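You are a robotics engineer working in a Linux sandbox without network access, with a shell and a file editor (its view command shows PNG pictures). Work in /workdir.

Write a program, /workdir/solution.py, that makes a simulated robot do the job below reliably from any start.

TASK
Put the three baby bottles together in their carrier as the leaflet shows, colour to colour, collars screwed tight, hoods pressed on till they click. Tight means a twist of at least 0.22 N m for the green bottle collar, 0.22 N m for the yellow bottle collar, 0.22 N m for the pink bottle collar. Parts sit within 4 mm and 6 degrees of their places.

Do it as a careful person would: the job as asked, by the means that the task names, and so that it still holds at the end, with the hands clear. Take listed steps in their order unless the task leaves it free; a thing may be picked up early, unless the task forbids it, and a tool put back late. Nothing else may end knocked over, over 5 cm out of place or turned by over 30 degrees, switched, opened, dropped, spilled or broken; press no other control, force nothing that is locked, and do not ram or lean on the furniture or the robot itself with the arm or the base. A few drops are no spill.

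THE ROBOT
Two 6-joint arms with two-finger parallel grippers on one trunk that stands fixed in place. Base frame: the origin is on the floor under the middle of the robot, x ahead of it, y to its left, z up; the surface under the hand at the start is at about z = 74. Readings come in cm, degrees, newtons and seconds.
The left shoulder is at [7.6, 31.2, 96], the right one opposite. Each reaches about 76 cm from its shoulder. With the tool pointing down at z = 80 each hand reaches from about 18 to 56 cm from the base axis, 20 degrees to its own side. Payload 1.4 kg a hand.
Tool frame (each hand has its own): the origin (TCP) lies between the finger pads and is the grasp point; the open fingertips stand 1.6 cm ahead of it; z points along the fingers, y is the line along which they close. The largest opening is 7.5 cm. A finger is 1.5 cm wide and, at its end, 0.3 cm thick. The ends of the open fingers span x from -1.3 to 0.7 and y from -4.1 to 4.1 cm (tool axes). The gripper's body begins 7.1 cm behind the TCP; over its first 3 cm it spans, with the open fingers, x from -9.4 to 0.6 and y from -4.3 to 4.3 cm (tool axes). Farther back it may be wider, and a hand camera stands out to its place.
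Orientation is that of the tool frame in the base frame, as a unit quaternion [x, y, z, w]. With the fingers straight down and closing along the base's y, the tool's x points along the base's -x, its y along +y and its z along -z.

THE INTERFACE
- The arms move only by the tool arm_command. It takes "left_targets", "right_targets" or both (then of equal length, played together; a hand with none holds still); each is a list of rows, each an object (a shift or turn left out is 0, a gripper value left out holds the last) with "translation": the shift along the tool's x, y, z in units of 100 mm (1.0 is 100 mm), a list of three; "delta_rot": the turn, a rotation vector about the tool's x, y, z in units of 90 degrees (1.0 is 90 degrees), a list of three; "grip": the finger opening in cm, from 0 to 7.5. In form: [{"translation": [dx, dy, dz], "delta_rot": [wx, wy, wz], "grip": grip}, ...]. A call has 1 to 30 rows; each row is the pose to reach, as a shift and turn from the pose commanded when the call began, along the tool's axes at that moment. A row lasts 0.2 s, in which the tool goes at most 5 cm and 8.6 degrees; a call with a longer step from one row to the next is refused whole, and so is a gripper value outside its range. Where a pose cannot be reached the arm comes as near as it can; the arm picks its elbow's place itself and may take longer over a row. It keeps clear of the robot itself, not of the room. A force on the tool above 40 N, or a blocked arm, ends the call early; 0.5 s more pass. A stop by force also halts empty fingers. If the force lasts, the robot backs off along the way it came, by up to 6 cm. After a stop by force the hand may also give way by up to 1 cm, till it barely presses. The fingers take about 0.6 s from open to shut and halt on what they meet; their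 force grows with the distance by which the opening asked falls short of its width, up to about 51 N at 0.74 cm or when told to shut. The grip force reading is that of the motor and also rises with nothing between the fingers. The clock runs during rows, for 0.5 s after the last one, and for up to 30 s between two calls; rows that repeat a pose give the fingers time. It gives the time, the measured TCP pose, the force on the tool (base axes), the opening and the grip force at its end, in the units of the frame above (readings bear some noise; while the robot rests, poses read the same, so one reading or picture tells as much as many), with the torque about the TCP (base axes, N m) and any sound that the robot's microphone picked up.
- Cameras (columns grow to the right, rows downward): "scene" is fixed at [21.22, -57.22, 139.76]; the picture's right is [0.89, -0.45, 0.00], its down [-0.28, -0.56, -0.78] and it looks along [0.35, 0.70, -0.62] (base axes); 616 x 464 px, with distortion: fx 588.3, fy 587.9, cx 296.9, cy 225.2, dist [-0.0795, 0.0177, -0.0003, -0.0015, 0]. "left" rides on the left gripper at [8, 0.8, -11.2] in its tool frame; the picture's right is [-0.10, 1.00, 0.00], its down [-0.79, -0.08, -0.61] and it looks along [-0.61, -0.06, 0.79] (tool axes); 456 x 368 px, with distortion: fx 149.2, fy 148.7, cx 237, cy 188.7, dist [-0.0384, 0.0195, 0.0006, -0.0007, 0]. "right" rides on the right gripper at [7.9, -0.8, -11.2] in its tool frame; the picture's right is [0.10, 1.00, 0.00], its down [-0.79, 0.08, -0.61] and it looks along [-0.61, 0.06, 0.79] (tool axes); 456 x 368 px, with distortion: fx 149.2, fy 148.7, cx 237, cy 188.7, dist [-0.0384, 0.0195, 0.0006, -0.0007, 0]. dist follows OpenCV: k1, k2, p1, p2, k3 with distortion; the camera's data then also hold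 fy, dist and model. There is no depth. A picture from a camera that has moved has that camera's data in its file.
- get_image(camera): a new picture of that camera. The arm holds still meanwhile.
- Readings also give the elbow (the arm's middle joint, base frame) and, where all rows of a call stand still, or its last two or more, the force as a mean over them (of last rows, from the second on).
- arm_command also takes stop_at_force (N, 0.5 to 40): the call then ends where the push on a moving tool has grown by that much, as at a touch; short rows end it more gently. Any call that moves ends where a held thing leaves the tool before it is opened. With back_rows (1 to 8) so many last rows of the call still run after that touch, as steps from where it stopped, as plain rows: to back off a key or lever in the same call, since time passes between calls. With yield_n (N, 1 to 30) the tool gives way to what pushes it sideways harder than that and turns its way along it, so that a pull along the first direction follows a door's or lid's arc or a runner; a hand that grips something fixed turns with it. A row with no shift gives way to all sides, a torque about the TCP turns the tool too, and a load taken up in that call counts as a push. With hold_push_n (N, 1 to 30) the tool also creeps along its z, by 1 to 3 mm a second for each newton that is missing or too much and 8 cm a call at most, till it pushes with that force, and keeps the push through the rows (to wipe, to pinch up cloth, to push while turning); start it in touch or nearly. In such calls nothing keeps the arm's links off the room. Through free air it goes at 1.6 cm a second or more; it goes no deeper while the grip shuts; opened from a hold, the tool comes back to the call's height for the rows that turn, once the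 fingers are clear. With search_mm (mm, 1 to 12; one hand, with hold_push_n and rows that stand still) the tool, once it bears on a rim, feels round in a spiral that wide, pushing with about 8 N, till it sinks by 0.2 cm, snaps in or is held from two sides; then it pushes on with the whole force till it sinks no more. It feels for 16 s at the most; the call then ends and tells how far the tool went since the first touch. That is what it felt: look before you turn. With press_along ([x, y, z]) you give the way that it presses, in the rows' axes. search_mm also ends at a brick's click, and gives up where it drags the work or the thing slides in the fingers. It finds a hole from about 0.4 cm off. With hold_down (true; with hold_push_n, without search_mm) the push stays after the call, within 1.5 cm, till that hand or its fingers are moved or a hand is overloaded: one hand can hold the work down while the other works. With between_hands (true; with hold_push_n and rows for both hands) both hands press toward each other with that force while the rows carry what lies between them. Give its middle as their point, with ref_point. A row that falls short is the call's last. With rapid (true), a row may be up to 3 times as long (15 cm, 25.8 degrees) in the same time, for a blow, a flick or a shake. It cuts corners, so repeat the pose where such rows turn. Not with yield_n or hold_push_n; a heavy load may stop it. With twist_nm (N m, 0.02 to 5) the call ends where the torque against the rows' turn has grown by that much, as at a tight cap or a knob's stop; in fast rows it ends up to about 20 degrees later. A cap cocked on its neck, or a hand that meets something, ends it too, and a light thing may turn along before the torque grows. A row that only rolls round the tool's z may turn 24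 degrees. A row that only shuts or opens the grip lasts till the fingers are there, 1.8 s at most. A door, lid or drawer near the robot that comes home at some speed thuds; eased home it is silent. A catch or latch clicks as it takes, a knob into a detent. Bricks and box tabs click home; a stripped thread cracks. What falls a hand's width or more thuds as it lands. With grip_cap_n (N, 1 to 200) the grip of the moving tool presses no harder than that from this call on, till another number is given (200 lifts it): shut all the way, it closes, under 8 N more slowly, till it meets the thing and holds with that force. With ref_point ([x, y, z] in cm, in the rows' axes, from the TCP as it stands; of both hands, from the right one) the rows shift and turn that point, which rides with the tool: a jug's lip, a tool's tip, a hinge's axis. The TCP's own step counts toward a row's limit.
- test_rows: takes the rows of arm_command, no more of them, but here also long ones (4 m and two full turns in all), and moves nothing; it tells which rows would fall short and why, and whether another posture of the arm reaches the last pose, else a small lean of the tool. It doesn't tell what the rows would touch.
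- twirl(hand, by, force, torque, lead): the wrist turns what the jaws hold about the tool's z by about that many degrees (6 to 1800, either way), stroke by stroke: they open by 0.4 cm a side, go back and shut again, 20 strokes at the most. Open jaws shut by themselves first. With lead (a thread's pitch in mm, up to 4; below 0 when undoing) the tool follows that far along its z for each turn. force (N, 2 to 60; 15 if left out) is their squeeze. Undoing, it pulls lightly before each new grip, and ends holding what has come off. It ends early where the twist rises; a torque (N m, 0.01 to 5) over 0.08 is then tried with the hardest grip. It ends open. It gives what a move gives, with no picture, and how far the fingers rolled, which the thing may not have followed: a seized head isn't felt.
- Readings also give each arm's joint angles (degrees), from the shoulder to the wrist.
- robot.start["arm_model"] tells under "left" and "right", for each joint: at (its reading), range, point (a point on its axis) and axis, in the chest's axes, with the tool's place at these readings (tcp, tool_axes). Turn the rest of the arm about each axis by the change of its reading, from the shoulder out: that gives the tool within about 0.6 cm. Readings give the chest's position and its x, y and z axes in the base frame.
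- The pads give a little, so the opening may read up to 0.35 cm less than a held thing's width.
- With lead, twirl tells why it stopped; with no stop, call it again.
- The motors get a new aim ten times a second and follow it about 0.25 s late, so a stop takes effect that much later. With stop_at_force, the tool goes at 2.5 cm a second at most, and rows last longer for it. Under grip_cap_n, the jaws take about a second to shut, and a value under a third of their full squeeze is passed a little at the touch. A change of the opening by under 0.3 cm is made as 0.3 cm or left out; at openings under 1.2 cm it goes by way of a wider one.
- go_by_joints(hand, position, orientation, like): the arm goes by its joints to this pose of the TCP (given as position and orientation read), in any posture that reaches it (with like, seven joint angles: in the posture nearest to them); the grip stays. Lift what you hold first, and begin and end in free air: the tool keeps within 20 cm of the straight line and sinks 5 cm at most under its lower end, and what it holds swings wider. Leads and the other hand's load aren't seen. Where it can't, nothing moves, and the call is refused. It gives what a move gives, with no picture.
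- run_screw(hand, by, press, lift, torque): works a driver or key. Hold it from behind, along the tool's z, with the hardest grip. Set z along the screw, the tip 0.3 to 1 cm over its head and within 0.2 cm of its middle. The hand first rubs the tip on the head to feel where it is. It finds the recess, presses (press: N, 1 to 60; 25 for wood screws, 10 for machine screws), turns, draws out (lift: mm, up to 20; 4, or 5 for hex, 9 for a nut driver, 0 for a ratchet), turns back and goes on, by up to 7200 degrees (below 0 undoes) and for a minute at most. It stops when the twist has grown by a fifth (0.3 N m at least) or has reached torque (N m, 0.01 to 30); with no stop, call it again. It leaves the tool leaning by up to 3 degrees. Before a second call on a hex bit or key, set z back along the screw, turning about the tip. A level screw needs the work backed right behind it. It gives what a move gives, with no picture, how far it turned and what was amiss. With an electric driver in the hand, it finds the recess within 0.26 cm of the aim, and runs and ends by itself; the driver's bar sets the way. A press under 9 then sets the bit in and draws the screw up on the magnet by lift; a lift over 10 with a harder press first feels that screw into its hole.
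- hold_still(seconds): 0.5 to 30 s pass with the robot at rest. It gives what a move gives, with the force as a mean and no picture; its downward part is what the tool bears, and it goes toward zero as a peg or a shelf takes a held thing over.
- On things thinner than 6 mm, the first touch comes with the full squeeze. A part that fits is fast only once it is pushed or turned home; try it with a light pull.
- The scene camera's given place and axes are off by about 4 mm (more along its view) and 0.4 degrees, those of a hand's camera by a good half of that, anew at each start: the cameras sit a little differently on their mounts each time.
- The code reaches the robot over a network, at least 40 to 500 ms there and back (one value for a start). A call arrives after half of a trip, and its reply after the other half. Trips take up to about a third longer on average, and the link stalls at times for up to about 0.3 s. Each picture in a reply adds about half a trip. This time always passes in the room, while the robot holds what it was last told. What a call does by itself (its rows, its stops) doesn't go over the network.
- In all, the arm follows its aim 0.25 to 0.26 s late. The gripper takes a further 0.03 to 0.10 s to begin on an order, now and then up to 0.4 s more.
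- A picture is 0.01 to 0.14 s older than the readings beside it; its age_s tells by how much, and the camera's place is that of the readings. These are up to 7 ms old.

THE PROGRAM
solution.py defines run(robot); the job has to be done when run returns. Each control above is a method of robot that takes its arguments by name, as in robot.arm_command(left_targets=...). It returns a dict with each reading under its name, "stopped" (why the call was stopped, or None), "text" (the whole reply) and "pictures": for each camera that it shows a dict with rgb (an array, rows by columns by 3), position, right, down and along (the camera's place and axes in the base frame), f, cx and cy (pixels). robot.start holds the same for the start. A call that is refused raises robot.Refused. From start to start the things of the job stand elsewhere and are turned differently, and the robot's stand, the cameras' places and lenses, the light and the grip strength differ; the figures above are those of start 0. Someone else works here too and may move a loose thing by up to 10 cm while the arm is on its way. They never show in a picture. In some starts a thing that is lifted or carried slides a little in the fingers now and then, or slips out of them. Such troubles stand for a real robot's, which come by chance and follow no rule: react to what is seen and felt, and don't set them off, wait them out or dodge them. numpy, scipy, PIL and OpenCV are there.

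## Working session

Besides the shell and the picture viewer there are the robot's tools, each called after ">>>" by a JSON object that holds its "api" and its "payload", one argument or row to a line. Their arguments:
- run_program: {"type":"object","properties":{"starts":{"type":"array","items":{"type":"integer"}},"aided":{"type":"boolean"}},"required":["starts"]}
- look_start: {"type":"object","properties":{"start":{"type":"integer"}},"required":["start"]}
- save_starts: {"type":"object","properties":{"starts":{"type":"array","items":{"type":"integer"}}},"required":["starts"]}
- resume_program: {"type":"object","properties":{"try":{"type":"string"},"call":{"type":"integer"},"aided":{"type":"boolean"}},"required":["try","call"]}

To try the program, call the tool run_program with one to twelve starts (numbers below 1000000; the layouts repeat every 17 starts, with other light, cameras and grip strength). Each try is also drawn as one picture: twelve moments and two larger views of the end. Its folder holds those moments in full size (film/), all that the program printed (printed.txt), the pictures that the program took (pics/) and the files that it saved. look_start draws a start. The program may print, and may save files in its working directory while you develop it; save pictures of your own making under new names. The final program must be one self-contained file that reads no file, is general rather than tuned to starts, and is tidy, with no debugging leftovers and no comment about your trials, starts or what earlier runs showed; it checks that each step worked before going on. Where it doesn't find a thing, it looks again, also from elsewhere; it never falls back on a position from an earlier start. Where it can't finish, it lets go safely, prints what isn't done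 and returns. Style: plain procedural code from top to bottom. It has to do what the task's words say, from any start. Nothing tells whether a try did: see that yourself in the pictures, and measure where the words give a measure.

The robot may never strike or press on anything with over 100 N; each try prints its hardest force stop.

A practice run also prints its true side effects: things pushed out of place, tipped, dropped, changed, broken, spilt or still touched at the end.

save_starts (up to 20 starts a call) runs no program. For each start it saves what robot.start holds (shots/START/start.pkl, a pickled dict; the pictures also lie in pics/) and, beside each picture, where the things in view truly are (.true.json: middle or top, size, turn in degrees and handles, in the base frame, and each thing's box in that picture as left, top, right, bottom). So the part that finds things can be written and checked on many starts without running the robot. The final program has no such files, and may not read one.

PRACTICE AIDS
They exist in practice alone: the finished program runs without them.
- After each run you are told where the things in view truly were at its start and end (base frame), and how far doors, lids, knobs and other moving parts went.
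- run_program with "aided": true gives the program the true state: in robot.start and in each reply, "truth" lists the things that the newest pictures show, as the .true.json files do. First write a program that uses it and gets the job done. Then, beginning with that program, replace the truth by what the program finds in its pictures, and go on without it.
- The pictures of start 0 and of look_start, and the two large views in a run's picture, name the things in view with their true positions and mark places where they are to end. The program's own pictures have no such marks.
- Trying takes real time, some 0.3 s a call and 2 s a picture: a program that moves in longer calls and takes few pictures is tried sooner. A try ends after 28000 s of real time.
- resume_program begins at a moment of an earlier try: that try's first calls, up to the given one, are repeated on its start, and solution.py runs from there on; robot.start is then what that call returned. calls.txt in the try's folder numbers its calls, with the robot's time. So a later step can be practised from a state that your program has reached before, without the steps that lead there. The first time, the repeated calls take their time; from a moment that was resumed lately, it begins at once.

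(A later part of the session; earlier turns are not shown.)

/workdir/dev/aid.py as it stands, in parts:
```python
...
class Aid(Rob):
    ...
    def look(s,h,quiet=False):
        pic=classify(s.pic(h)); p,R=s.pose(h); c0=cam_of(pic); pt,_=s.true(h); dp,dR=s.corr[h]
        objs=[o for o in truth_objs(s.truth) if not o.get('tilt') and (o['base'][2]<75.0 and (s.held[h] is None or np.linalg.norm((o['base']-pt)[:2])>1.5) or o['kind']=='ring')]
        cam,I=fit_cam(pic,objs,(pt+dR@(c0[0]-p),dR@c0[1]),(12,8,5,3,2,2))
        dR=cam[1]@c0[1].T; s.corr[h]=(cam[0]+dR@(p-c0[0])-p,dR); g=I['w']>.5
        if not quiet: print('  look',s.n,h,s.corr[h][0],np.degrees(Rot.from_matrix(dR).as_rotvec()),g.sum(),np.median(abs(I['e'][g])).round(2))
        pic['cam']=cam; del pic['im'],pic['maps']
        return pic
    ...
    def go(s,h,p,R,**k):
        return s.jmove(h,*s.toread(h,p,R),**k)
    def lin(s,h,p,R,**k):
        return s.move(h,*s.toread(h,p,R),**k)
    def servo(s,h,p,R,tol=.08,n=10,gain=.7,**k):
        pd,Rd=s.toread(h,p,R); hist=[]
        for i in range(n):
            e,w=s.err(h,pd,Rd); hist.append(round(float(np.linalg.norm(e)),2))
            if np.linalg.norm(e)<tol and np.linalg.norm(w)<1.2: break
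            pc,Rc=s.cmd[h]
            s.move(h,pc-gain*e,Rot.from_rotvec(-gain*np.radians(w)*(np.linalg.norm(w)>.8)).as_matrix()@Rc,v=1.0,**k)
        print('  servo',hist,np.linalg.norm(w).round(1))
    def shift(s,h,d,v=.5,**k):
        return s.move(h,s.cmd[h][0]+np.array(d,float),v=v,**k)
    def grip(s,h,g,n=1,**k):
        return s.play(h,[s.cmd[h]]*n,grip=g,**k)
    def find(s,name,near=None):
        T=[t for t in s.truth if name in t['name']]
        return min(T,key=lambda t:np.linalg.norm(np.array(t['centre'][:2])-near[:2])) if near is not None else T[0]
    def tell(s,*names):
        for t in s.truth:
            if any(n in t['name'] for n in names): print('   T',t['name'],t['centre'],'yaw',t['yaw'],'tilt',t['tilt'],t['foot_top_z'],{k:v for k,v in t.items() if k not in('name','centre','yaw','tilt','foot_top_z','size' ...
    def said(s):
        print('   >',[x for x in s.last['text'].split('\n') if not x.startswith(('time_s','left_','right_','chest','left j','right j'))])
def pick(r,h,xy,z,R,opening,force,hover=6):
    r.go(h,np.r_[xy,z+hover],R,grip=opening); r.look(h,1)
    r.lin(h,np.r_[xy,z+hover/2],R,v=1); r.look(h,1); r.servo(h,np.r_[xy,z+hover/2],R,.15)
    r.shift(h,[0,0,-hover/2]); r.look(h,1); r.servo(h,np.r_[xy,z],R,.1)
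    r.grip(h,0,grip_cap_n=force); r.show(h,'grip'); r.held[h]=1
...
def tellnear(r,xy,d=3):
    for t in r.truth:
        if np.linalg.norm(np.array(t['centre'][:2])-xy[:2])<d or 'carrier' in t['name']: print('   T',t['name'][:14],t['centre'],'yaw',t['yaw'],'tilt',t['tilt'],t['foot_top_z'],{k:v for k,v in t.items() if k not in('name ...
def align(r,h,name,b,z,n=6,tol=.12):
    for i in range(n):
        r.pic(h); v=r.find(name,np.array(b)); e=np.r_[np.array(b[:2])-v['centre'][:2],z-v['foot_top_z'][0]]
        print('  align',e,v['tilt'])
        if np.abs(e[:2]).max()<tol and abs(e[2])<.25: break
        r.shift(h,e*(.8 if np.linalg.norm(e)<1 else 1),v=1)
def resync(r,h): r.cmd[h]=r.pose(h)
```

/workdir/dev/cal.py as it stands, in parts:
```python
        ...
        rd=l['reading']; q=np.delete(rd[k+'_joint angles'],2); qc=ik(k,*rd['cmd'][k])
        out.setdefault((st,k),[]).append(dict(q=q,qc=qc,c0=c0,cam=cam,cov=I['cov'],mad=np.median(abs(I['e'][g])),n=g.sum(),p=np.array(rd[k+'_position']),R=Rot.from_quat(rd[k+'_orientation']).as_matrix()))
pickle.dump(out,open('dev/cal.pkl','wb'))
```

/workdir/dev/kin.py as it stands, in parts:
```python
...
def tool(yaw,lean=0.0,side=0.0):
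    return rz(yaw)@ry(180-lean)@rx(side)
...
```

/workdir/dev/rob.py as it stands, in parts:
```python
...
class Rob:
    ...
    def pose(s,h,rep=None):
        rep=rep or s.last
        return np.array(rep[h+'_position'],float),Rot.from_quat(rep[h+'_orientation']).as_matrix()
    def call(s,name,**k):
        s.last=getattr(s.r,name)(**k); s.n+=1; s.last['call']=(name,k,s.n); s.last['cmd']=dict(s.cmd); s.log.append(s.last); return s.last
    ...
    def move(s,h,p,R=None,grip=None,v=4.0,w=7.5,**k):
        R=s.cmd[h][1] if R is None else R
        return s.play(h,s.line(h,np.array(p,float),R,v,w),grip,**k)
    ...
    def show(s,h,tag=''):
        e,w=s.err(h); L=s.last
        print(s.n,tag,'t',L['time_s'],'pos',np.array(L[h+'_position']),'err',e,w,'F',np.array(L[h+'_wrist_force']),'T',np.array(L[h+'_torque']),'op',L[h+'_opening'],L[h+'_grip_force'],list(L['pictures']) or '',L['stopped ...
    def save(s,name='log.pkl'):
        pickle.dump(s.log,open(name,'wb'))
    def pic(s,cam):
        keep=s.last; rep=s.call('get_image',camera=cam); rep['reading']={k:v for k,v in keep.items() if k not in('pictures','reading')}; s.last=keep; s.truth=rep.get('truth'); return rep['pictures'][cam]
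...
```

```bash
cd /workdir; cat runs/015_start4/printed.txt | cut -c1-200; tail -5 runs/015_start4/calls.txt
```

```text
  look 3 left [ 0.53  0.06 -0.27] [ 1.93  2.4  -1.79] 464 0.33
   T bottle carrier [38.7, 12.5, 75.9] yaw -88.0 tilt 0 [74.0, 77.8] 
   T green sleeved  [38.3, 20.5, 80.3] yaw -62.0 tilt 0 [74.7, 85.9] 
   T vent tube [38.3, 20.6, 81.9] yaw -70.0 tilt 0 [77.4, 86.4] 
   T teat [38.3, 20.7, 88.1] yaw 6.0 tilt 0 [86.0, 90.2] 
  look 6 left [ 0.37  0.45 -0.49] [ 3.14  1.72 -1.15] 451 0.31
  servo [0.77, 0.12] 0.8
  servo [0.36, 0.14, 0.12, 0.43, 0.19, 0.09] 0.4
19 grip t 183.7 pos [39.44 -2.64 76.41] err [ 0.31 -0.42  0.57] [-0.87 -1.26 -1.  ] F [-2.6  1.2  0.2] T [ 0.05 -0.07  0.01] op 4.59 14.7  
  look 23 left [ 0.55  0.1  -0.28] [ 2.    2.53 -1.87] 404 0.31
  align [-0.4  0.3 -3.3] 2
  align [ 0.3  0.  -0.1] 2
  align [-0.1  0.1 -0.2] 2
  align [-0.1  0.1 -3.7] 2
  align [-0.1 -0.1 -0.1] 2
32  t 192.8 pos [37.91 20.52 89.29] err [0.15 0.03 0.28] [-0.58 -0.76 -0.55] F [-0.4 -1.1  1.8] T [0.04 0.01 0.03] op 4.59 14.6  
33  t 193.6 pos [37.91 20.52 89.08] err [0.15 0.03 0.37] [-0.69 -0.73 -0.55] F [-1.3 -0.7  2.9] T [0.06 0.05 0.03] op 4.59 14.4  
   T bottle carrier [38.7, 12.5, 75.9] yaw -88.0 tilt 0 [74.0, 77.8] 
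   T green sleeved  [38.3, 20.5, 80.3] yaw -62.0 tilt 0 [74.7, 85.9] 
   T vent tube [38.3, 20.6, 81.9] yaw -70.0 tilt 0 [77.4, 86.4] 
   T teat [38.3, 20.7, 88.1] yaw 6.0 tilt 0 [86.0, 90.2] 
   T green bottle c [38.5, 20.6, 88.5] yaw 157.0 tilt 2 [87.1, 89.9] 
35  t 194.4 pos [37.97 20.47 88.7 ] err [ 0.21 -0.02  0.29] [-0.69 -0.73 -0.55] F [-2.1 -0.6  0.9] T [0.08 0.01 0.  ] op 4.59 14.5  
36  t 195.2 pos [38.   20.53 88.54] err [0.24 0.04 0.43] [-0.58 -0.76 -0.55] F [-1.6  0.5  4.5] T [0.04 0.07 0.05] op 4.59 15.1  
   T bottle carrier [38.7, 12.5, 75.9] yaw -88.0 tilt 0 [74.0, 77.8] 
   T green sleeved  [38.3, 20.5, 80.3] yaw -62.0 tilt 0 [74.7, 85.9] 
   T vent tube [38.3, 20.6, 81.9] yaw -70.0 tilt 0 [77.4, 86.4] 
   T teat [38.3, 20.8, 88.2] yaw 6.0 tilt 5 [85.9, 90.5] 
   T green bottle c [38.5, 20.6, 88.0] yaw 157.0 tilt 2 [86.6, 89.4] 
38  t 196.0 pos [38.   20.49 88.37] err [ 0.24 -0.    0.56] [-0.58 -0.76 -0.69] F [0.7 0.1 9.5] T [ 0.13  0.1  -0.02] op 4.59 14.3  
39  t 196.8 pos [37.93 20.51 87.81] err [0.17 0.02 0.3 ] [-0.56 -0.65 -0.69] F [-0.9 -0.3  1.7] T [0.09 0.01 0.01] op 4.59 14.5  
   T bottle carrier [38.7, 12.5, 75.9] yaw -88.0 tilt 0 [74.0, 77.8] 
   T green sleeved  [38.3, 20.5, 80.3] yaw -62.0 tilt 0 [74.7, 85.9] 
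   T vent tube [38.3, 20.6, 81.9] yaw -71.0 tilt 0 [77.4, 86.4] 
   T teat [38.4, 20.6, 88.1] yaw 5.0 tilt 0 [86.0, 90.2] 
   T green bottle c [38.5, 20.6, 87.3] yaw 158.0 tilt 7 [85.7, 89.0] 
41  t 197.7 pos [37.9  20.48 87.59] err [ 0.14 -0.01  0.38] [-0.67 -0.63 -0.69] F [-0.7  0.   3.4] T [0.06 0.02 0.  ] op 4.58 14.4  
42  t 198.4 pos [37.86 20.46 87.31] err [ 0.1  -0.03  0.4 ] [-0.67 -0.63 -0.69] F [-2.1  0.5  4.9] T [ 0.02 -0.04 -0.01] op 4.58 14.0  
   T bottle carrier [38.7, 12.5, 75.9] yaw -88.0 tilt 0 [74.0, 77.8] 
   T green sleeved  [38.3, 20.5, 80.3] yaw -62.0 tilt 0 [74.7, 85.9] 
   T vent tube [38.3, 20.6, 81.9] yaw -71.0 tilt 0 [77.4, 86.4] 
   T teat [38.4, 20.6, 88.1] yaw 5.0 tilt 0 [86.0, 90.2] 
   T green bottle c [38.4, 20.6, 86.8] yaw 158.0 tilt 7 [85.2, 88.5] 
44  t 199.3 pos [37.81 20.4  87.08] err [ 0.05 -0.09  0.47] [-0.67 -0.63 -0.81] F [0.4 0.3 9.3] T [ 0.06 -0.08 -0.01] op 4.58 14.2  
45  t 200.1 pos [37.71 20.48 87.04] err [-0.05 -0.01  0.73] [-0.58 -0.3  -0.81] F [ 1.7 -1.  13.3] T [ 0.16 -0.08 -0.01] op 4.58 13.8  
   T bottle carrier [38.7, 12.5, 75.9] yaw -87.0 tilt 0 [74.0, 77.8] 
   T green sleeved  [38.3, 20.5, 80.3] yaw -59.0 tilt 1 [74.7, 86.0] 
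   T vent tube [38.3, 20.4, 81.9] yaw -67.0 tilt 1 [77.4, 86.5] 
   T teat [38.4, 20.6, 88.1] yaw 11.0 tilt 1 [86.0, 90.3] 
   T green bottle c [38.3, 20.6, 86.6] yaw 161.0 tilt 1 [85.3, 88.0] 
223 198.5 s get_image
224 199.3 s arm_command
225 200.1 s arm_command
226 200.1 s get_image
227 200.9 s arm_command
```

```bash
cd /workdir; cat > solution.py <<'E'
import sys, os
sys.path.insert(0,'/workdir/dev')
import numpy as np
from aid import *
def run(robot):
    r=Aid(robot)
    try: main(r)
    finally: r.save()
def main(r):
    h='left'; b=np.array([38.3,20.5]); r.pic(h); tellnear(r,b)
    for k in range(4):
        r.call('twirl',hand=h,by=180,force=15,torque=.3,lead=3); r.said(); resync(r,h); r.show(h); r.pic(h); tellnear(r,b)
E
```

```text
(no output)
```

>>> {"api": "resume_program", "payload": {
  "try": "015_start4",
  "call": 227,
  "aided": true
}}

```text
start 4: the program ran to its end; ended at 352 s after 9 calls; force stops 0; side effects: dc green collar is still touched; picture: runs/016_start4/film.png
truly, at the start (base frame, cm): bottle carrier middle [38.3, 11.3, 75.9], turned -89.0 degrees; green sleeved bottle middle [27.0, 13.0, 79.6], turned -83.0 degrees; vent tube middle [29.8, 36.9, 79.3], turned -64.0 degrees; teat middle [40.3, -8.2, 76.1], turned 87.0 degrees; yellow sleeved bottle middle [26.1, 25.5, 79.6], turned -51.0 degrees; vent tube middle [35.7, 39.7, 79.3], turned -64.0 degrees; teat middle [47.7, -1.9, 76.1], turned 100.0 degrees; pink sleeved bottle middle [47.9, 20.6, 79.6], turned 73.0 degrees; vent tube middle [41.5, 42.5, 79.3], turned -64.0 degrees; teat middle [30.4, 4.2, 76.1], turned -15.0 degrees; green bottle collar middle [42.1, -20.8, 75.3], turned 89.0 degrees; green bottle hood middle [20.0, -5.4, 76.0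], turned -134.0 degrees; yellow bottle collar middle [36.7, -33.7, 75.3], turned -71.0 degrees; yellow bottle hood middle [29.8, -8.7, 76.0], turned 160.0 degrees; pink bottle collar middle [56.4, -30.8, 75.3], turned -25.0 degrees; pink bottle hood middle [19.5, -15.7, 76.0], turned 61.0 degrees
truly, at the end (base frame, cm): bottle carrier middle [38.7, 12.5, 75.9], turned -88.0 degrees; green sleeved bottle middle [38.4, 20.6, 80.3], turned -163.0 degrees; vent tube middle [38.3, 20.7, 81.9], turned -171.0 degrees; teat middle [40.3, -8.2, 76.1], turned 87.0 degrees; yellow sleeved bottle middle [26.1, 25.5, 79.6], turned -51.0 degrees; teat middle [47.7, -1.9, 76.1], turned 100.0 degrees; pink sleeved bottle middle [47.9, 20.6, 79.6], turned 73.0 degrees; teat middle [38.3, 20.6, 88.1], turned -96.0 degrees; green bottle collar middle [38.4, 20.6, 86.4], turned 102.0 degrees; green bottle hood middle [20.0, -5.4, 76.0], turned -134.0 degrees; yellow bottle collar middle [36.7, -33.7, 75.3], turned -71.0 degrees; yellow bottle hood middle [29.8, -8.7, 76.0], turned 160.0 degrees; pink bottle collar middle [56.4, -30.8, 75.3], turned -25.0 degrees; pink bottle hood middle [19.5, -15.7, 76.0], turned 61.0 degrees; drying stand middle [35.7, 39.7, 76.5], turned -64.0 degrees; bottle leaflet middle [65.0, 7.6, 87.3], turned -86.0 degrees
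.1] yaw 11.0 tilt 1 [86.0, 90.3] 
   T green bottle c [38.3, 20.6, 86.6] yaw 161.0 tilt 1 [85.3, 88.0] 
   > ['stops so far: 1, the hardest at 42 N', 'fingers rolled: 180.0', 'strokes: 6']
2  t 247.4 pos [38.23 20.35 86.6 ] err [0. 0. 0.] [0. 0. 0.] F [ 3.2 -1.6 -0.8] T [0.07 0.01 0.02] op 6.94 0.0  
   T bottle carrier [38.7, 12.5, 75.9] yaw -87.0 tilt 0 [74.0, 77.8] 
   T green sleeved  [38.4, 20.4, 80.3] yaw -71.0 tilt 0 [74.7, 85.9] 
   T vent tube [38.4, 20.3, 81.9] yaw -79.0 tilt 0 [77.4, 86.4] 
   T teat [38.4, 20.3, 88.1] yaw -1.0 tilt 0 [86.0, 90.2] 
   T green bottle c [38.4, 20.4, 86.5] yaw -11.0 tilt 0 [85.2, 87.8] 
   > ['stops so far: 1, the hardest at 42 N', 'fingers rolled: 116.0', 'strokes: 4', 'stopped: the arm has no room for the strokes']
4  t 290.0 pos [38.45 20.85 86.46] err [0. 0. 0.] [0. 0. 0.] F [ 4.5 -0.8  3.2] T [-0.07  0.2   0.13] op 4.65 12.4  the arm has no room for the strokes
   T bottle carrier [38.7, 12.5, 75.9] yaw -87.0 tilt 0 [74.0, 77.8] 
   T green sleeved  [38.2, 20.4, 80.3] yaw -126.0 tilt 1 [74.7, 86.0] 
   T vent tube [38.1, 20.4, 81.9] yaw -134.0 tilt 1 [77.4, 86.5] 
   T teat [38.0, 20.4, 88.1] yaw -56.0 tilt 1 [86.0, 90.3] 
   T green bottle c [38.1, 20.5, 86.5] yaw -123.0 tilt 1 [85.1, 87.9] 
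   > ['stops so far: 1, the hardest at 42 N', 'fingers rolled: 73.0', 'strokes: 3', 'stopped: the arm has no room for the strokes']
6  t 321.5 pos [38.62 20.95 86.38] err [0. 0. 0.] [0. 0. 0.] F [ 3.5 -0.9  1.6] T [-0.02  0.02  0.03] op 4.58 11.2  the arm has no room for the strokes
   T bottle carrier [38.7, 12.5, 75.9] yaw -88.0 tilt 0 [74.0, 77.8] 
   T green sleeved  [38.3, 20.6, 80.3] yaw -142.0 tilt 0 [74.7, 85.9] 
   T vent tube [38.2, 20.6, 81.9] yaw -150.0 tilt 0 [77.4, 86.4] 
   T teat [38.3, 20.6, 88.1] yaw -72.0 tilt 0 [86.0, 90.2] 
   T green bottle c [38.4, 20.6, 86.4] yaw 168.0 tilt 0 [85.1, 87.8] 
   > ['stops so far: 1, the hardest at 42 N', 'fingers rolled: 70.0', 'strokes: 3', 'stopped: the arm has no room for the strokes']
8  t 351.6 pos [38.69 21.19 86.13] err [0. 0. 0.] [0. 0. 0.] F [ 3.9 -0.4  1.2] T [-0.02  0.05  0.08] op 4.6 10.5  the arm has no room for the strokes
   T bottle carrier [38.7, 12.5, 75.9] yaw -88.0 tilt 0 [74.0, 77.8] 
   T green sleeved  [38.4, 20.6, 80.3] yaw -163.0 tilt 0 [74.7, 85.9] 
   T vent tube [38.3, 20.7, 81.9] yaw -171.0 tilt 0 [77.4, 86.4] 
   T teat [38.3, 20.6, 88.1] yaw -96.0 tilt 0 [86.0, 90.2] 
   T green bottle c [38.4, 20.6, 86.4] yaw 102.0 tilt 0 [85.0, 87.7]
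```

```bash
cd /workdir; cat runs/016_start4/printed.txt | cut -c1-700; tail -9 runs/016_start4/calls.txt
```

```text
   T bottle carrier [38.7, 12.5, 75.9] yaw -87.0 tilt 0 [74.0, 77.8] 
   T green sleeved  [38.3, 20.5, 80.3] yaw -59.0 tilt 1 [74.7, 86.0] 
   T vent tube [38.3, 20.4, 81.9] yaw -67.0 tilt 1 [77.4, 86.5] 
   T teat [38.4, 20.6, 88.1] yaw 11.0 tilt 1 [86.0, 90.3] 
   T green bottle c [38.3, 20.6, 86.6] yaw 161.0 tilt 1 [85.3, 88.0] 
   > ['stops so far: 1, the hardest at 42 N', 'fingers rolled: 180.0', 'strokes: 6']
2  t 247.4 pos [38.23 20.35 86.6 ] err [0. 0. 0.] [0. 0. 0.] F [ 3.2 -1.6 -0.8] T [0.07 0.01 0.02] op 6.94 0.0  
   T bottle carrier [38.7, 12.5, 75.9] yaw -87.0 tilt 0 [74.0, 77.8] 
   T green sleeved  [38.4, 20.4, 80.3] yaw -71.0 tilt 0 [74.7, 85.9] 
   T vent tube [38.4, 20.3, 81.9] yaw -79.0 tilt 0 [77.4, 86.4] 
   T teat [38.4, 20.3, 88.1] yaw -1.0 tilt 0 [86.0, 90.2] 
   T green bottle c [38.4, 20.4, 86.5] yaw -11.0 tilt 0 [85.2, 87.8] 
   > ['stops so far: 1, the hardest at 42 N', 'fingers rolled: 116.0', 'strokes: 4', 'stopped: the arm has no room for the strokes']
4  t 290.0 pos [38.45 20.85 86.46] err [0. 0. 0.] [0. 0. 0.] F [ 4.5 -0.8  3.2] T [-0.07  0.2   0.13] op 4.65 12.4  the arm has no room for the strokes
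   T bottle carrier [38.7, 12.5, 75.9] yaw -87.0 tilt 0 [74.0, 77.8] 
   T green sleeved  [38.2, 20.4, 80.3] yaw -126.0 tilt 1 [74.7, 86.0] 
   T vent tube [38.1, 20.4, 81.9] yaw -134.0 tilt 1 [77.4, 86.5] 
   T teat [38.0, 20.4, 88.1] yaw -56.0 tilt 1 [86.0, 90.3] 
   T green bottle c [38.1, 20.5, 86.5] yaw -123.0 tilt 1 [85.1, 87.9] 
   > ['stops so far: 1, the hardest at 42 N', 'fingers rolled: 73.0', 'strokes: 3', 'stopped: the arm has no room for the strokes']
6  t 321.5 pos [38.62 20.95 86.38] err [0. 0. 0.] [0. 0. 0.] F [ 3.5 -0.9  1.6] T [-0.02  0.02  0.03] op 4.58 11.2  the arm has no room for the strokes
   T bottle carrier [38.7, 12.5, 75.9] yaw -88.0 tilt 0 [74.0, 77.8] 
   T green sleeved  [38.3, 20.6, 80.3] yaw -142.0 tilt 0 [74.7, 85.9] 
   T vent tube [38.2, 20.6, 81.9] yaw -150.0 tilt 0 [77.4, 86.4] 
   T teat [38.3, 20.6, 88.1] yaw -72.0 tilt 0 [86.0, 90.2] 
   T green bottle c [38.4, 20.6, 86.4] yaw 168.0 tilt 0 [85.1, 87.8] 
   > ['stops so far: 1, the hardest at 42 N', 'fingers rolled: 70.0', 'strokes: 3', 'stopped: the arm has no room for the strokes']
8  t 351.6 pos [38.69 21.19 86.13] err [0. 0. 0.] [0. 0. 0.] F [ 3.9 -0.4  1.2] T [-0.02  0.05  0.08] op 4.6 10.5  the arm has no room for the strokes
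   T bottle carrier [38.7, 12.5, 75.9] yaw -88.0 tilt 0 [74.0, 77.8] 
   T green sleeved  [38.4, 20.6, 80.3] yaw -163.0 tilt 0 [74.7, 85.9] 
   T vent tube [38.3, 20.7, 81.9] yaw -171.0 tilt 0 [77.4, 86.4] 
   T teat [38.3, 20.6, 88.1] yaw -96.0 tilt 0 [86.0, 90.2] 
   T green bottle c [38.4, 20.6, 86.4] yaw 102.0 tilt 0 [85.0, 87.7] 
228 201.0 s get_image
229 247.4 s twirl
230 247.4 s get_image
231 290.0 s twirl
232 290.1 s get_image
233 321.5 s twirl
234 321.5 s get_image
235 351.6 s twirl
236 351.7 s get_image
```

```bash
cd /workdir; cat > solution.py <<'E'
import sys, os
sys.path.insert(0,'/workdir/dev')
import numpy as np
from aid import *
def run(robot):
    r=Aid(robot)
    try: main(r)
    finally: r.save()
def st(r,h):
    r.pic(h); b=r.find('green sleeved'); c=r.find('green bottle collar'); k=r.find('carrier'); L=r.last
    print(r.n,'yaw',np.round(np.degrees(np.arctan2(-r.pose(h)[1][1,0],-r.pose(h)[1][0,0])),1),'F',np.array(L[h+'_wrist_force']),'T',np.array(L[h+'_torque']),'g',L[h+'_opening'],L[h+'_grip_force'],'| b',b['yaw'],b['tilt'],'c',c['yaw'],c['foot_top_z'],'rel',(c['yaw']-b['yaw'])%360,'carr',k['centre'][:2],k['yaw'],[x for x in L['text'].split('\n') if 'sound' in x or 'heard' in x])
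def main(r):
    h='left'; r.held[h]=1; r.grip(h,6.5); r.shift(h,[0,0,.5]); r.look(h)
    for N in (0,10,20,20,30):
        b=np.array(r.find('green sleeved')['centre'][:2]); P=np.r_[b,86.3]
        r.lin(h,P+[0,0,.3],tool(10)); r.look(h,1); r.servo(h,P,tool(10),.1)
        r.grip(h,0,grip_cap_n=40); print('press',N); st(r,h)
        r.shift(h,[0,0,-N/22]); st(r,h)
        for i in range(6):
            p,R=r.cmd[h]; r.move(h,p,rz(-12)@R,w=6); st(r,h)
        r.shift(h,[0,0,N/22]); r.grip(h,6.5); st(r,h)
E
```

```text
(no output)
```

>>> {"api": "resume_program", "payload": {
  "try": "016_start4",
  "call": 235,
  "aided": true
}}

```text
start 4: the program ran to its end; ended at 442 s after 124 calls; force stops 0; side effects: none; picture: runs/017_start4/film.png
truly, at the start (base frame, cm): bottle carrier middle [38.3, 11.3, 75.9], turned -89.0 degrees; green sleeved bottle middle [27.0, 13.0, 79.6], turned -83.0 degrees; vent tube middle [29.8, 36.9, 79.3], turned -64.0 degrees; teat middle [40.3, -8.2, 76.1], turned 87.0 degrees; yellow sleeved bottle middle [26.1, 25.5, 79.6], turned -51.0 degrees; vent tube middle [35.7, 39.7, 79.3], turned -64.0 degrees; teat middle [47.7, -1.9, 76.1], turned 100.0 degrees; pink sleeved bottle middle [47.9, 20.6, 79.6], turned 73.0 degrees; vent tube middle [41.5, 42.5, 79.3], turned -64.0 degrees; teat middle [30.4, 4.2, 76.1], turned -15.0 degrees; green bottle collar middle [42.1, -20.8, 75.3], turned 89.0 degrees; green bottle hood middle [20.0, -5.4, 76.0], turned -134.0 degrees; yellow bottle collar middle [36.7, -33.7, 75.3], turned -71.0 degrees; yellow bottle hood middle [29.8, -8.7, 76.0], turned 160.0 degrees; pink bottle collar middle [56.4, -30.8, 75.3], turned -25.0 degrees; pink bottle hood middle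 [19.5, -15.7, 76.0], turned 61.0 degrees
truly, at the end (base frame, cm): bottle carrier middle [38.7, 12.5, 75.9], turned -88.0 degrees; green sleeved bottle middle [38.5, 20.5, 80.3], turned 137.0 degrees; vent tube middle [38.5, 20.6, 81.9], turned 128.0 degrees; teat middle [40.3, -8.2, 76.1], turned 87.0 degrees; yellow sleeved bottle middle [26.1, 25.5, 79.6], turned -51.0 degrees; vent tube middle [35.7, 39.7, 79.3], turned -64.0 degrees; teat middle [47.7, -1.9, 76.1], turned 100.0 degrees; pink sleeved bottle middle [47.9, 20.6, 79.6], turned 73.0 degrees; teat middle [38.5, 20.6, 88.1], turned -158.0 degrees; green bottle collar middle [38.5, 20.5, 86.2], turned 110.0 degrees; green bottle hood middle [20.0, -5.4, 76.0], turned -134.0 degrees; yellow bottle collar middle [36.7, -33.7, 75.3], turned -71.0 degrees; yellow bottle hood middle [29.8, -8.7, 76.0], turned 160.0 degrees; pink bottle collar middle [56.4, -30.8, 75.3], turned -25.0 degrees; pink bottle hood middle [19.5, -15.7, 76.0], turned 61.0 degrees; drying stand middle [35.7, 39.7, 76.5], turned -64.0 degrees
.14, 0.14, 0.08] 0.4
press 20
83 yaw 13.0 F [ 5.7 -0.8  2.3] T [ 0.03  0.06 -0.05] g 4.62 35.3 | b 152.0 1 c -107.0 [84.9, 87.7] rel 101.0 carr [38.7, 12.5] -88.0 []
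85 yaw 13.2 F [ 3.5 -2.  14. ] T [ 0.26  0.09 -0.11] g 4.61 35.6 | b 152.0 1 c -107.0 [84.9, 87.6] rel 101.0 carr [38.7, 12.5] -88.0 []
87 yaw 2.6 F [-0.7 -0.4 14.4] T [ 0.23 -0.09  0.09] g 4.6 34.9 | b 151.0 1 c -117.0 [84.9, 87.6] rel 92.0 carr [38.7, 12.5] -88.0 []
89 yaw -9.3 F [-1.  -1.1 13.4] T [0.21 0.   0.06] g 4.6 35.3 | b 150.0 1 c -129.0 [84.9, 87.6] rel 81.0 carr [38.7, 12.5] -88.0 []
91 yaw -21.1 F [-2.  -0.2  9.5] T [ 0.1  -0.05  0.09] g 4.6 34.9 | b 149.0 1 c -141.0 [84.9, 87.6] rel 70.0 carr [38.7, 12.5] -88.0 []
93 yaw -33.0 F [ 2.8 -2.2 14.5] T [ 0.06 -0.15  0.08] g 4.6 34.9 | b 149.0 1 c -153.0 [84.8, 87.6] rel 58.0 carr [38.7, 12.5] -88.0 []
95 yaw -45.3 F [ 3.3 -2.9 14.8] T [ 0.03 -0.1   0.09] g 4.6 35.3 | b 149.0 1 c -165.0 [84.8, 87.6] rel 46.0 carr [38.7, 12.5] -88.0 []
97 yaw -56.9 F [ 2.4 -1.5 12.6] T [-0.01 -0.15  0.14] g 4.6 35.2 | b 148.0 1 c -176.0 [84.8, 87.6] rel 36.0 carr [38.7, 12.5] -88.0 []
100 yaw -58.5 F [-0.4 -0.7 -1.5] T [0.01 0.   0.05] g 6.5 0.0 | b 148.0 0 c -178.0 [84.8, 87.5] rel 34.0 carr [38.7, 12.5] -88.0 []
  servo [0.42, 0.21, 0.2, 0.05] 0.3
press 30
107 yaw 13.1 F [ 1.6 -0.4  0.7] T [-0.06  0.01 -0.02] g 4.55 36.1 | b 148.0 1 c -178.0 [84.8, 87.6] rel 34.0 carr [38.7, 12.5] -88.0 []
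109 yaw 13.6 F [ 2.3 -1.  21.8] T [0.35 0.07 0.  ] g 4.54 35.5 | b 148.0 0 c -178.0 [84.8, 87.5] rel 34.0 carr [38.7, 12.5] -88.0 []
111 yaw 3.4 F [-1.4 -0.6 19.4] T [ 0.3  -0.14  0.07] g 4.54 35.4 | b 147.0 0 c 172.0 [84.8, 87.5] rel 25.0 carr [38.7, 12.5] -88.0 []
113 yaw -8.3 F [-2.  -0.3 19.4] T [0.23 0.01 0.09] g 4.54 35.2 | b 147.0 0 c 160.0 [84.8, 87.5] rel 13.0 carr [38.7, 12.5] -88.0 []
115 yaw -20.6 F [-1.8  0.4 20. ] T [ 0.15 -0.11  0.08] g 4.54 35.4 | b 147.0 0 c 147.0 [84.8, 87.5] rel 0.0 carr [38.7, 12.5] -88.0 []
117 yaw -32.5 F [ 0.3 -1.9 21.3] T [ 0.13 -0.17  0.11] g 4.54 35.0 | b 146.0 0 c 135.0 [84.8, 87.5] rel 349.0 carr [38.7, 12.5] -88.0 []
119 yaw -44.0 F [ 1.5 -2.6 21.4] T [ 0.09 -0.17  0.21] g 4.53 35.1 | b 145.0 0 c 124.0 [84.8, 87.5] rel 339.0 carr [38.7, 12.5] -88.0 []
121 yaw -54.1 F [-1.7 -1.9 17.8] T [ 0.08 -0.09  0.55] g 4.53 35.2 | b 141.0 0 c 114.0 [84.8, 87.5] rel 333.0 carr [38.7, 12.6] -88.0 []
124 yaw -58.1 F [ 1.3 -1.2 -0.7] T [ 0.1  -0.07  0.08] g 6.53 0.1 | b 137.0 0 c 110.0 [84.8, 87.5] rel 333.0 carr [38.7, 12.5] -88.0 []
```

```bash
cd /workdir; cat runs/017_start4/printed.txt | cut -c1-200; tail -2 runs/017_start4/calls.txt
```

```text
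  look 3 left [-0.12  0.02 -0.53] [ 1.89  2.43 -1.57] 342 0.4
  servo [1.25, 0.46, 0.13, 0.08] 0.4
press 0
10 yaw 13.5 F [ 2.6 -0.9  0.9] T [ 0.    0.02 -0.07] g 4.61 35.9 | b -158.0 2 c 106.0 [85.0, 87.8] rel 264.0 carr [38.7, 12.5] -88.0 []
12 yaw 13.6 F [ 2.8 -1.   1.7] T [-0.03  0.05 -0.06] g 4.61 35.8 | b -158.0 2 c 106.0 [85.0, 87.8] rel 264.0 carr [38.7, 12.5] -88.0 []
14 yaw 3.0 F [-6.7  1.5  0.3] T [-0.06 -0.04  0.07] g 4.61 36.0 | b -169.0 2 c 96.0 [85.1, 87.9] rel 265.0 carr [38.7, 12.5] -88.0 []
16 yaw -9.0 F [-5.3  2.6  0.5] T [-0.02  0.03  0.02] g 4.61 35.7 | b 179.0 2 c 84.0 [85.0, 87.8] rel 265.0 carr [38.7, 12.5] -88.0 []
18 yaw -21.0 F [-2.8  1.  -0.8] T [ 0.01 -0.08  0.1 ] g 4.61 35.8 | b 170.0 2 c 72.0 [85.0, 87.9] rel 262.0 carr [38.7, 12.5] -88.0 []
20 yaw -32.8 F [ 5.7 -1.5  2.8] T [-0.04 -0.09  0.08] g 4.61 35.6 | b 170.0 2 c 60.0 [85.0, 87.9] rel 250.0 carr [38.7, 12.5] -88.0 []
22 yaw -45.0 F [ 4.2 -1.5  3.7] T [-0.01 -0.07  0.06] g 4.61 35.4 | b 170.0 2 c 48.0 [85.0, 87.8] rel 238.0 carr [38.7, 12.5] -88.0 []
24 yaw -56.6 F [ 5.3 -1.4  2. ] T [ 0.02 -0.11  0.05] g 4.61 36.1 | b 169.0 2 c 36.0 [85.0, 87.8] rel 227.0 carr [38.7, 12.5] -88.0 []
27 yaw -57.6 F [-6.2  1.5  0.6] T [ 0.04 -0.01  0.05] g 6.51 0.0 | b 168.0 0 c 35.0 [85.0, 87.7] rel 227.0 carr [38.7, 12.5] -88.0 []
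  servo [0.32, 0.18, 0.08] 0.2
press 10
33 yaw 13.5 F [-3.2  0.3  0.7] T [-0.04  0.01 -0.04] g 4.58 35.3 | b 168.0 1 c 35.0 [85.0, 87.8] rel 227.0 carr [38.7, 12.5] -88.0 []
35 yaw 13.5 F [-2.1  1.4  2.5] T [ 0.04  0.07 -0.06] g 4.58 35.9 | b 168.0 1 c 35.0 [85.0, 87.7] rel 227.0 carr [38.7, 12.5] -88.0 []
37 yaw 3.3 F [-6.7  1.1  0.8] T [0.   0.   0.07] g 4.58 35.7 | b 162.0 1 c 25.0 [85.0, 87.8] rel 223.0 carr [38.7, 12.5] -88.0 []
39 yaw -8.3 F [-5.3  1.6  0.6] T [ 0.04 -0.03  0.06] g 4.58 35.9 | b 162.0 1 c 13.0 [85.0, 87.8] rel 211.0 carr [38.7, 12.5] -88.0 []
41 yaw -20.7 F [-2.9  2.4  0.2] T [ 0.02 -0.07  0.06] g 4.58 36.1 | b 161.0 2 c 1.0 [85.0, 87.8] rel 200.0 carr [38.7, 12.5] -88.0 []
43 yaw -32.8 F [ 3.8 -1.4  4.4] T [ 0.13 -0.16  0.08] g 4.58 36.2 | b 156.0 2 c -11.0 [84.9, 87.8] rel 193.0 carr [38.7, 12.5] -88.0 []
45 yaw -44.8 F [-0.9  0.6  2.1] T [ 0.06 -0.05  0.08] g 4.58 36.0 | b 155.0 2 c -23.0 [84.9, 87.8] rel 182.0 carr [38.7, 12.5] -88.0 []
47 yaw -56.7 F [ 3.6 -1.2  5.7] T [-0.06 -0.17  0.05] g 4.58 35.7 | b 154.0 2 c -35.0 [84.9, 87.8] rel 171.0 carr [38.7, 12.5] -88.0 []
50 yaw -57.9 F [ 1.1 -0.3 -2.4] T [ 0.04 -0.04  0.07] g 6.48 0.1 | b 154.0 0 c -36.0 [85.0, 87.6] rel 170.0 carr [38.7, 12.5] -88.0 []
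  servo [0.51, 0.3, 0.04] 0.3
press 20
56 yaw 13.3 F [ 1.7 -0.3 -0.1] T [-0.06  0.03 -0.03] g 4.5 36.0 | b 154.0 1 c -36.0 [84.9, 87.7] rel 170.0 carr [38.7, 12.5] -88.0 []
58 yaw 13.1 F [ 3.6 -2.5 15.9] T [ 0.32  0.13 -0.04] g 4.49 35.9 | b 154.0 1 c -36.0 [84.9, 87.7] rel 170.0 carr [38.7, 12.5] -88.0 []
60 yaw 3.3 F [-2.6 -0.3 12.2] T [ 0.23 -0.02  0.08] g 4.49 35.6 | b 154.0 1 c -46.0 [84.9, 87.7] rel 160.0 carr [38.7, 12.5] -88.0 []
62 yaw -8.7 F [ 0.3 -0.9 14.4] T [ 0.23 -0.05  0.06] g 4.49 36.0 | b 153.0 1 c -58.0 [84.9, 87.7] rel 149.0 carr [38.7, 12.5] -88.0 []
64 yaw -21.1 F [ 1.9 -1.6 14.6] T [ 0.15 -0.1   0.06] g 4.49 35.5 | b 153.0 1 c -70.0 [84.9, 87.7] rel 137.0 carr [38.7, 12.5] -88.0 []
66 yaw -32.7 F [-2.7  0.1 13. ] T [ 0.13 -0.2   0.04] g 4.49 36.0 | b 153.0 1 c -82.0 [84.9, 87.7] rel 125.0 carr [38.7, 12.5] -88.0 []
68 yaw -44.5 F [ 2.5 -3.1 14.8] T [ 0.05 -0.14  0.04] g 4.49 35.7 | b 152.0 1 c -94.0 [84.9, 87.7] rel 114.0 carr [38.7, 12.5] -88.0 []
70 yaw -56.9 F [ 2.2 -2.2 12.5] T [ 0.   -0.21  0.09] g 4.49 35.1 | b 152.0 1 c -106.0 [84.9, 87.7] rel 102.0 carr [38.7, 12.5] -88.0 []
73 yaw -58.1 F [-2.8  1.2  0.5] T [ 0.04 -0.02  0.06] g 6.49 0.0 | b 152.0 0 c -107.0 [84.9, 87.6] rel 101.0 carr [38.7, 12.5] -88.0 []
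  servo [0.46, 0.32, 0.17, 0.15, 0.14, 0.14, 0.08] 0.4
press 20
83 yaw 13.0 F [ 5.7 -0.8  2.3] T [ 0.03  0.06 -0.05] g 4.62 35.3 | b 152.0 1 c -107.0 [84.9, 87.7] rel 101.0 carr [38.7, 12.5] -88.0 []
85 yaw 13.2 F [ 3.5 -2.  14. ] T [ 0.26  0.09 -0.11] g 4.61 35.6 | b 152.0 1 c -107.0 [84.9, 87.6] rel 101.0 carr [38.7, 12.5] -88.0 []
87 yaw 2.6 F [-0.7 -0.4 14.4] T [ 0.23 -0.09  0.09] g 4.6 34.9 | b 151.0 1 c -117.0 [84.9, 87.6] rel 92.0 carr [38.7, 12.5] -88.0 []
89 yaw -9.3 F [-1.  -1.1 13.4] T [0.21 0.   0.06] g 4.6 35.3 | b 150.0 1 c -129.0 [84.9, 87.6] rel 81.0 carr [38.7, 12.5] -88.0 []
91 yaw -21.1 F [-2.  -0.2  9.5] T [ 0.1  -0.05  0.09] g 4.6 34.9 | b 149.0 1 c -141.0 [84.9, 87.6] rel 70.0 carr [38.7, 12.5] -88.0 []
93 yaw -33.0 F [ 2.8 -2.2 14.5] T [ 0.06 -0.15  0.08] g 4.6 34.9 | b 149.0 1 c -153.0 [84.8, 87.6] rel 58.0 carr [38.7, 12.5] -88.0 []
95 yaw -45.3 F [ 3.3 -2.9 14.8] T [ 0.03 -0.1   0.09] g 4.6 35.3 | b 149.0 1 c -165.0 [84.8, 87.6] rel 46.0 carr [38.7, 12.5] -88.0 []
97 yaw -56.9 F [ 2.4 -1.5 12.6] T [-0.01 -0.15  0.14] g 4.6 35.2 | b 148.0 1 c -176.0 [84.8, 87.6] rel 36.0 carr [38.7, 12.5] -88.0 []
100 yaw -58.5 F [-0.4 -0.7 -1.5] T [0.01 0.   0.05] g 6.5 0.0 | b 148.0 0 c -178.0 [84.8, 87.5] rel 34.0 carr [38.7, 12.5] -88.0 []
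  servo [0.42, 0.21, 0.2, 0.05] 0.3
press 30
107 yaw 13.1 F [ 1.6 -0.4  0.7] T [-0.06  0.01 -0.02] g 4.55 36.1 | b 148.0 1 c -178.0 [84.8, 87.6] rel 34.0 carr [38.7, 12.5] -88.0 []
109 yaw 13.6 F [ 2.3 -1.  21.8] T [0.35 0.07 0.  ] g 4.54 35.5 | b 148.0 0 c -178.0 [84.8, 87.5] rel 34.0 carr [38.7, 12.5] -88.0 []
111 yaw 3.4 F [-1.4 -0.6 19.4] T [ 0.3  -0.14  0.07] g 4.54 35.4 | b 147.0 0 c 172.0 [84.8, 87.5] rel 25.0 carr [38.7, 12.5] -88.0 []
113 yaw -8.3 F [-2.  -0.3 19.4] T [0.23 0.01 0.09] g 4.54 35.2 | b 147.0 0 c 160.0 [84.8, 87.5] rel 13.0 carr [38.7, 12.5] -88.0 []
115 yaw -20.6 F [-1.8  0.4 20. ] T [ 0.15 -0.11  0.08] g 4.54 35.4 | b 147.0 0 c 147.0 [84.8, 87.5] rel 0.0 carr [38.7, 12.5] -88.0 []
117 yaw -32.5 F [ 0.3 -1.9 21.3] T [ 0.13 -0.17  0.11] g 4.54 35.0 | b 146.0 0 c 135.0 [84.8, 87.5] rel 349.0 carr [38.7, 12.5] -88.0 []
119 yaw -44.0 F [ 1.5 -2.6 21.4] T [ 0.09 -0.17  0.21] g 4.53 35.1 | b 145.0 0 c 124.0 [84.8, 87.5] rel 339.0 carr [38.7, 12.5] -88.0 []
121 yaw -54.1 F [-1.7 -1.9 17.8] T [ 0.08 -0.09  0.55] g 4.53 35.2 | b 141.0 0 c 114.0 [84.8, 87.5] rel 333.0 carr [38.7, 12.6] -88.0 []
124 yaw -58.1 F [ 1.3 -1.2 -0.7] T [ 0.1  -0.07  0.08] g 6.53 0.1 | b 137.0 0 c 110.0 [84.8, 87.5] rel 333.0 carr [38.7, 12.5] -88.0 []
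358 441.8 s arm_command
359 441.8 s get_image
```

```bash
cd /workdir; python3 - <<'E'
import pickle
L=pickle.load(open('/workdir/runs/017_start4/log.pkl','rb'))
print(L[121]['text']); print(L[121].keys())
E
cat > solution.py <<'E'
import sys, os
sys.path.insert(0,'/workdir/dev')
import numpy as np
from aid import *
def run(robot):
    r=Aid(robot)
    try: main(r)
    finally: r.save()
def st(r,h):
    r.pic(h); b=r.find('green sleeved'); c=r.find('green bottle hood'); L=r.last
    print(r.n,np.array(L[h+'_position']),'F',np.array(L[h+'_wrist_force']),'T',np.array(L[h+'_torque']),'g',L[h+'_opening'],L[h+'_grip_force'],'| b',b['centre'],b['tilt'],'c',c['centre'],c['tilt'],c['foot_top_z']); r.said()
def main(r):
    h='left'; r.held[h]=1; r.shift(h,[0,0,8],v=2); r.look(h); b=np.array(r.find('green sleeved')['centre']); r.held[h]=None
    R=tool(-60); r.go(h,[28,2,94],R); r.go(h,[20,-5.4,86],R); r.look(h); c=r.find('green bottle hood')['centre']
    pick(r,h,c[:2],76.3,R,6.5,15)
    r.shift(h,[0,0,8],v=2); r.go(h,[28,8,96],tool(-40)); R=tool(-30); r.go(h,[b[0],b[1],96],R); r.look(h)
    align(r,h,'green bottle hood',b,91)
    align(r,h,'green bottle hood',b,88.2)
    for i in range(16):
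        r.shift(h,[0,0,-.3]); st(r,h)
        if r.last['left_wrist_force'][2]>30: break
    r.shift(h,[0,0,0])
E
```

```text
taken
dict_keys(['stopped', 'text', 'taken', 'truth', 'pictures', 'call', 'cmd', 'reading'])
```

>>> {"api": "resume_program", "payload": {
  "try": "017_start4",
  "call": 358,
  "aided": true
}}

```text
start 4: the program crashed; ended at 471 s after 33 calls; force stops 0; side effects: none; picture: runs/018_start4/film.png
truly, at the start (base frame, cm): bottle carrier middle [38.3, 11.3, 75.9], turned -89.0 degrees; green sleeved bottle middle [27.0, 13.0, 79.6], turned -83.0 degrees; vent tube middle [29.8, 36.9, 79.3], turned -64.0 degrees; teat middle [40.3, -8.2, 76.1], turned 87.0 degrees; yellow sleeved bottle middle [26.1, 25.5, 79.6], turned -51.0 degrees; vent tube middle [35.7, 39.7, 79.3], turned -64.0 degrees; teat middle [47.7, -1.9, 76.1], turned 100.0 degrees; pink sleeved bottle middle [47.9, 20.6, 79.6], turned 73.0 degrees; vent tube middle [41.5, 42.5, 79.3], turned -64.0 degrees; teat middle [30.4, 4.2, 76.1], turned -15.0 degrees; green bottle collar middle [42.1, -20.8, 75.3], turned 89.0 degrees; green bottle hood middle [20.0, -5.4, 76.0], turned -134.0 degrees; yellow bottle collar middle [36.7, -33.7, 75.3], turned -71.0 degrees; yellow bottle hood middle [29.8, -8.7, 76.0], turned 160.0 degrees; pink bottle collar middle [56.4, -30.8, 75.3], turned -25.0 degrees; pink bottle hood middle [19.5, -15.7, 76.0], turned 61.0 degrees
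truly, at the end (base frame, cm): bottle carrier middle [38.7, 12.5, 75.9], turned -88.0 degrees; green sleeved bottle middle [38.5, 20.5, 80.3], turned 137.0 degrees; teat middle [40.3, -8.2, 76.1], turned 87.0 degrees; yellow sleeved bottle middle [26.1, 25.5, 79.6], turned -51.0 degrees; vent tube middle [35.7, 39.7, 79.3], turned -64.0 degrees; teat middle [47.7, -1.9, 76.1], turned 100.0 degrees; pink sleeved bottle middle [47.9, 20.6, 79.6], turned 73.0 degrees; vent tube middle [41.5, 42.5, 79.3], turned -64.0 degrees; teat middle [38.5, 20.6, 88.1], turned -158.0 degrees; green bottle collar middle [38.5, 20.5, 86.2], turned 110.0 degrees; green bottle hood middle [20.0, -5.4, 76.0], turned -134.0 degrees; yellow bottle collar middle [36.7, -33.7, 75.3], turned -71.0 degrees; yellow bottle hood middle [29.8, -8.7, 76.0], turned 160.0 degrees; pink bottle collar middle [56.4, -30.8, 75.3], turned -25.0 degrees; pink bottle hood middle [19.5, -15.7, 76.0], turned 61.0 degrees; bottle leaflet middle [65.0, 7.6, 87.3], turned -86.0 degrees
  look 2 left [ 0.58 -0.16 -0.49] [ 1.51  1.97 -1.83] 347 0.34
  look 5 left [ 1.02  0.68 -0.35] [ 3.87  0.62 -2.2 ] 287 0.25
  servo [7.36, 7.35, 7.35, 7.34, 7.34, 7.33, 7.33, 7.33, 7.32, 7.33] 2.0
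  servo [9.54, 9.44, 9.43, 9.43, 9.43, 9.43, 8.76, 8.75, 8.74, 8.74] 1.9
32 grip t 470.3 pos [20.15 -4.37 84.48] err [ 11.89  22.11 121.  ] [ 23.11 -14.82  -7.7 ] F [-1.5  2.1  0.6] T [-0.03  0.04 -0.04] op 0.0 3.1  
Traceback (most recent call last):
  File "solution.py", line 7, in run
    try: main(r)
         ~~~~^^^
  File "solution.py", line 16, in main
    r.shift(h,[0,0,8],v=2); r.go(h,[28,8,96],tool(-40)); R=tool(-30); r.go(h,[b[0],b[1],96],R); r.look(h)
                            ~~~~^^^^^^^^^^^^^^^^^^^^^^^
  File "/workdir/dev/aid.py", line 20, in go
    return s.jmove(h,*s.toread(h,p,R),**k)
           ~~~~~~~^^^^^^^^^^^^^^^^^^^^^^^^
  File "/workdir/dev/rob.py", line 48, in jmove
    P=[fk(h,q0+(q1-q0)*i/n) for i in range(n+1)]
                ~~^~~
TypeError: unsupported operand type(s) for -: 'float' and 'NoneType'
```

```bash
cd /workdir; cat runs/018_start4/printed.txt | cut -c1-200; tail -2 runs/018_start4/calls.txt
```

```text
  look 2 left [ 0.58 -0.16 -0.49] [ 1.51  1.97 -1.83] 347 0.34
  look 5 left [ 1.02  0.68 -0.35] [ 3.87  0.62 -2.2 ] 287 0.25
  servo [7.36, 7.35, 7.35, 7.34, 7.34, 7.33, 7.33, 7.33, 7.32, 7.33] 2.0
  servo [9.54, 9.44, 9.43, 9.43, 9.43, 9.43, 8.76, 8.75, 8.74, 8.74] 1.9
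32 grip t 470.3 pos [20.15 -4.37 84.48] err [ 11.89  22.11 121.  ] [ 23.11 -14.82  -7.7 ] F [-1.5  2.1  0.6] T [-0.03  0.04 -0.04] op 0.0 3.1  
Traceback (most recent call last):
  File "solution.py", line 7, in run
    try: main(r)
         ~~~~^^^
  File "solution.py", line 16, in main
    r.shift(h,[0,0,8],v=2); r.go(h,[28,8,96],tool(-40)); R=tool(-30); r.go(h,[b[0],b[1],96],R); r.look(h)
                            ~~~~^^^^^^^^^^^^^^^^^^^^^^^
  File "/workdir/dev/aid.py", line 20, in go
    return s.jmove(h,*s.toread(h,p,R),**k)
           ~~~~~~~^^^^^^^^^^^^^^^^^^^^^^^^
  File "/workdir/dev/rob.py", line 48, in jmove
    P=[fk(h,q0+(q1-q0)*i/n) for i in range(n+1)]
                ~~^~~
TypeError: unsupported operand type(s) for -: 'float' and 'NoneType'
390 470.3 s arm_command
391 471.1 s arm_command
```

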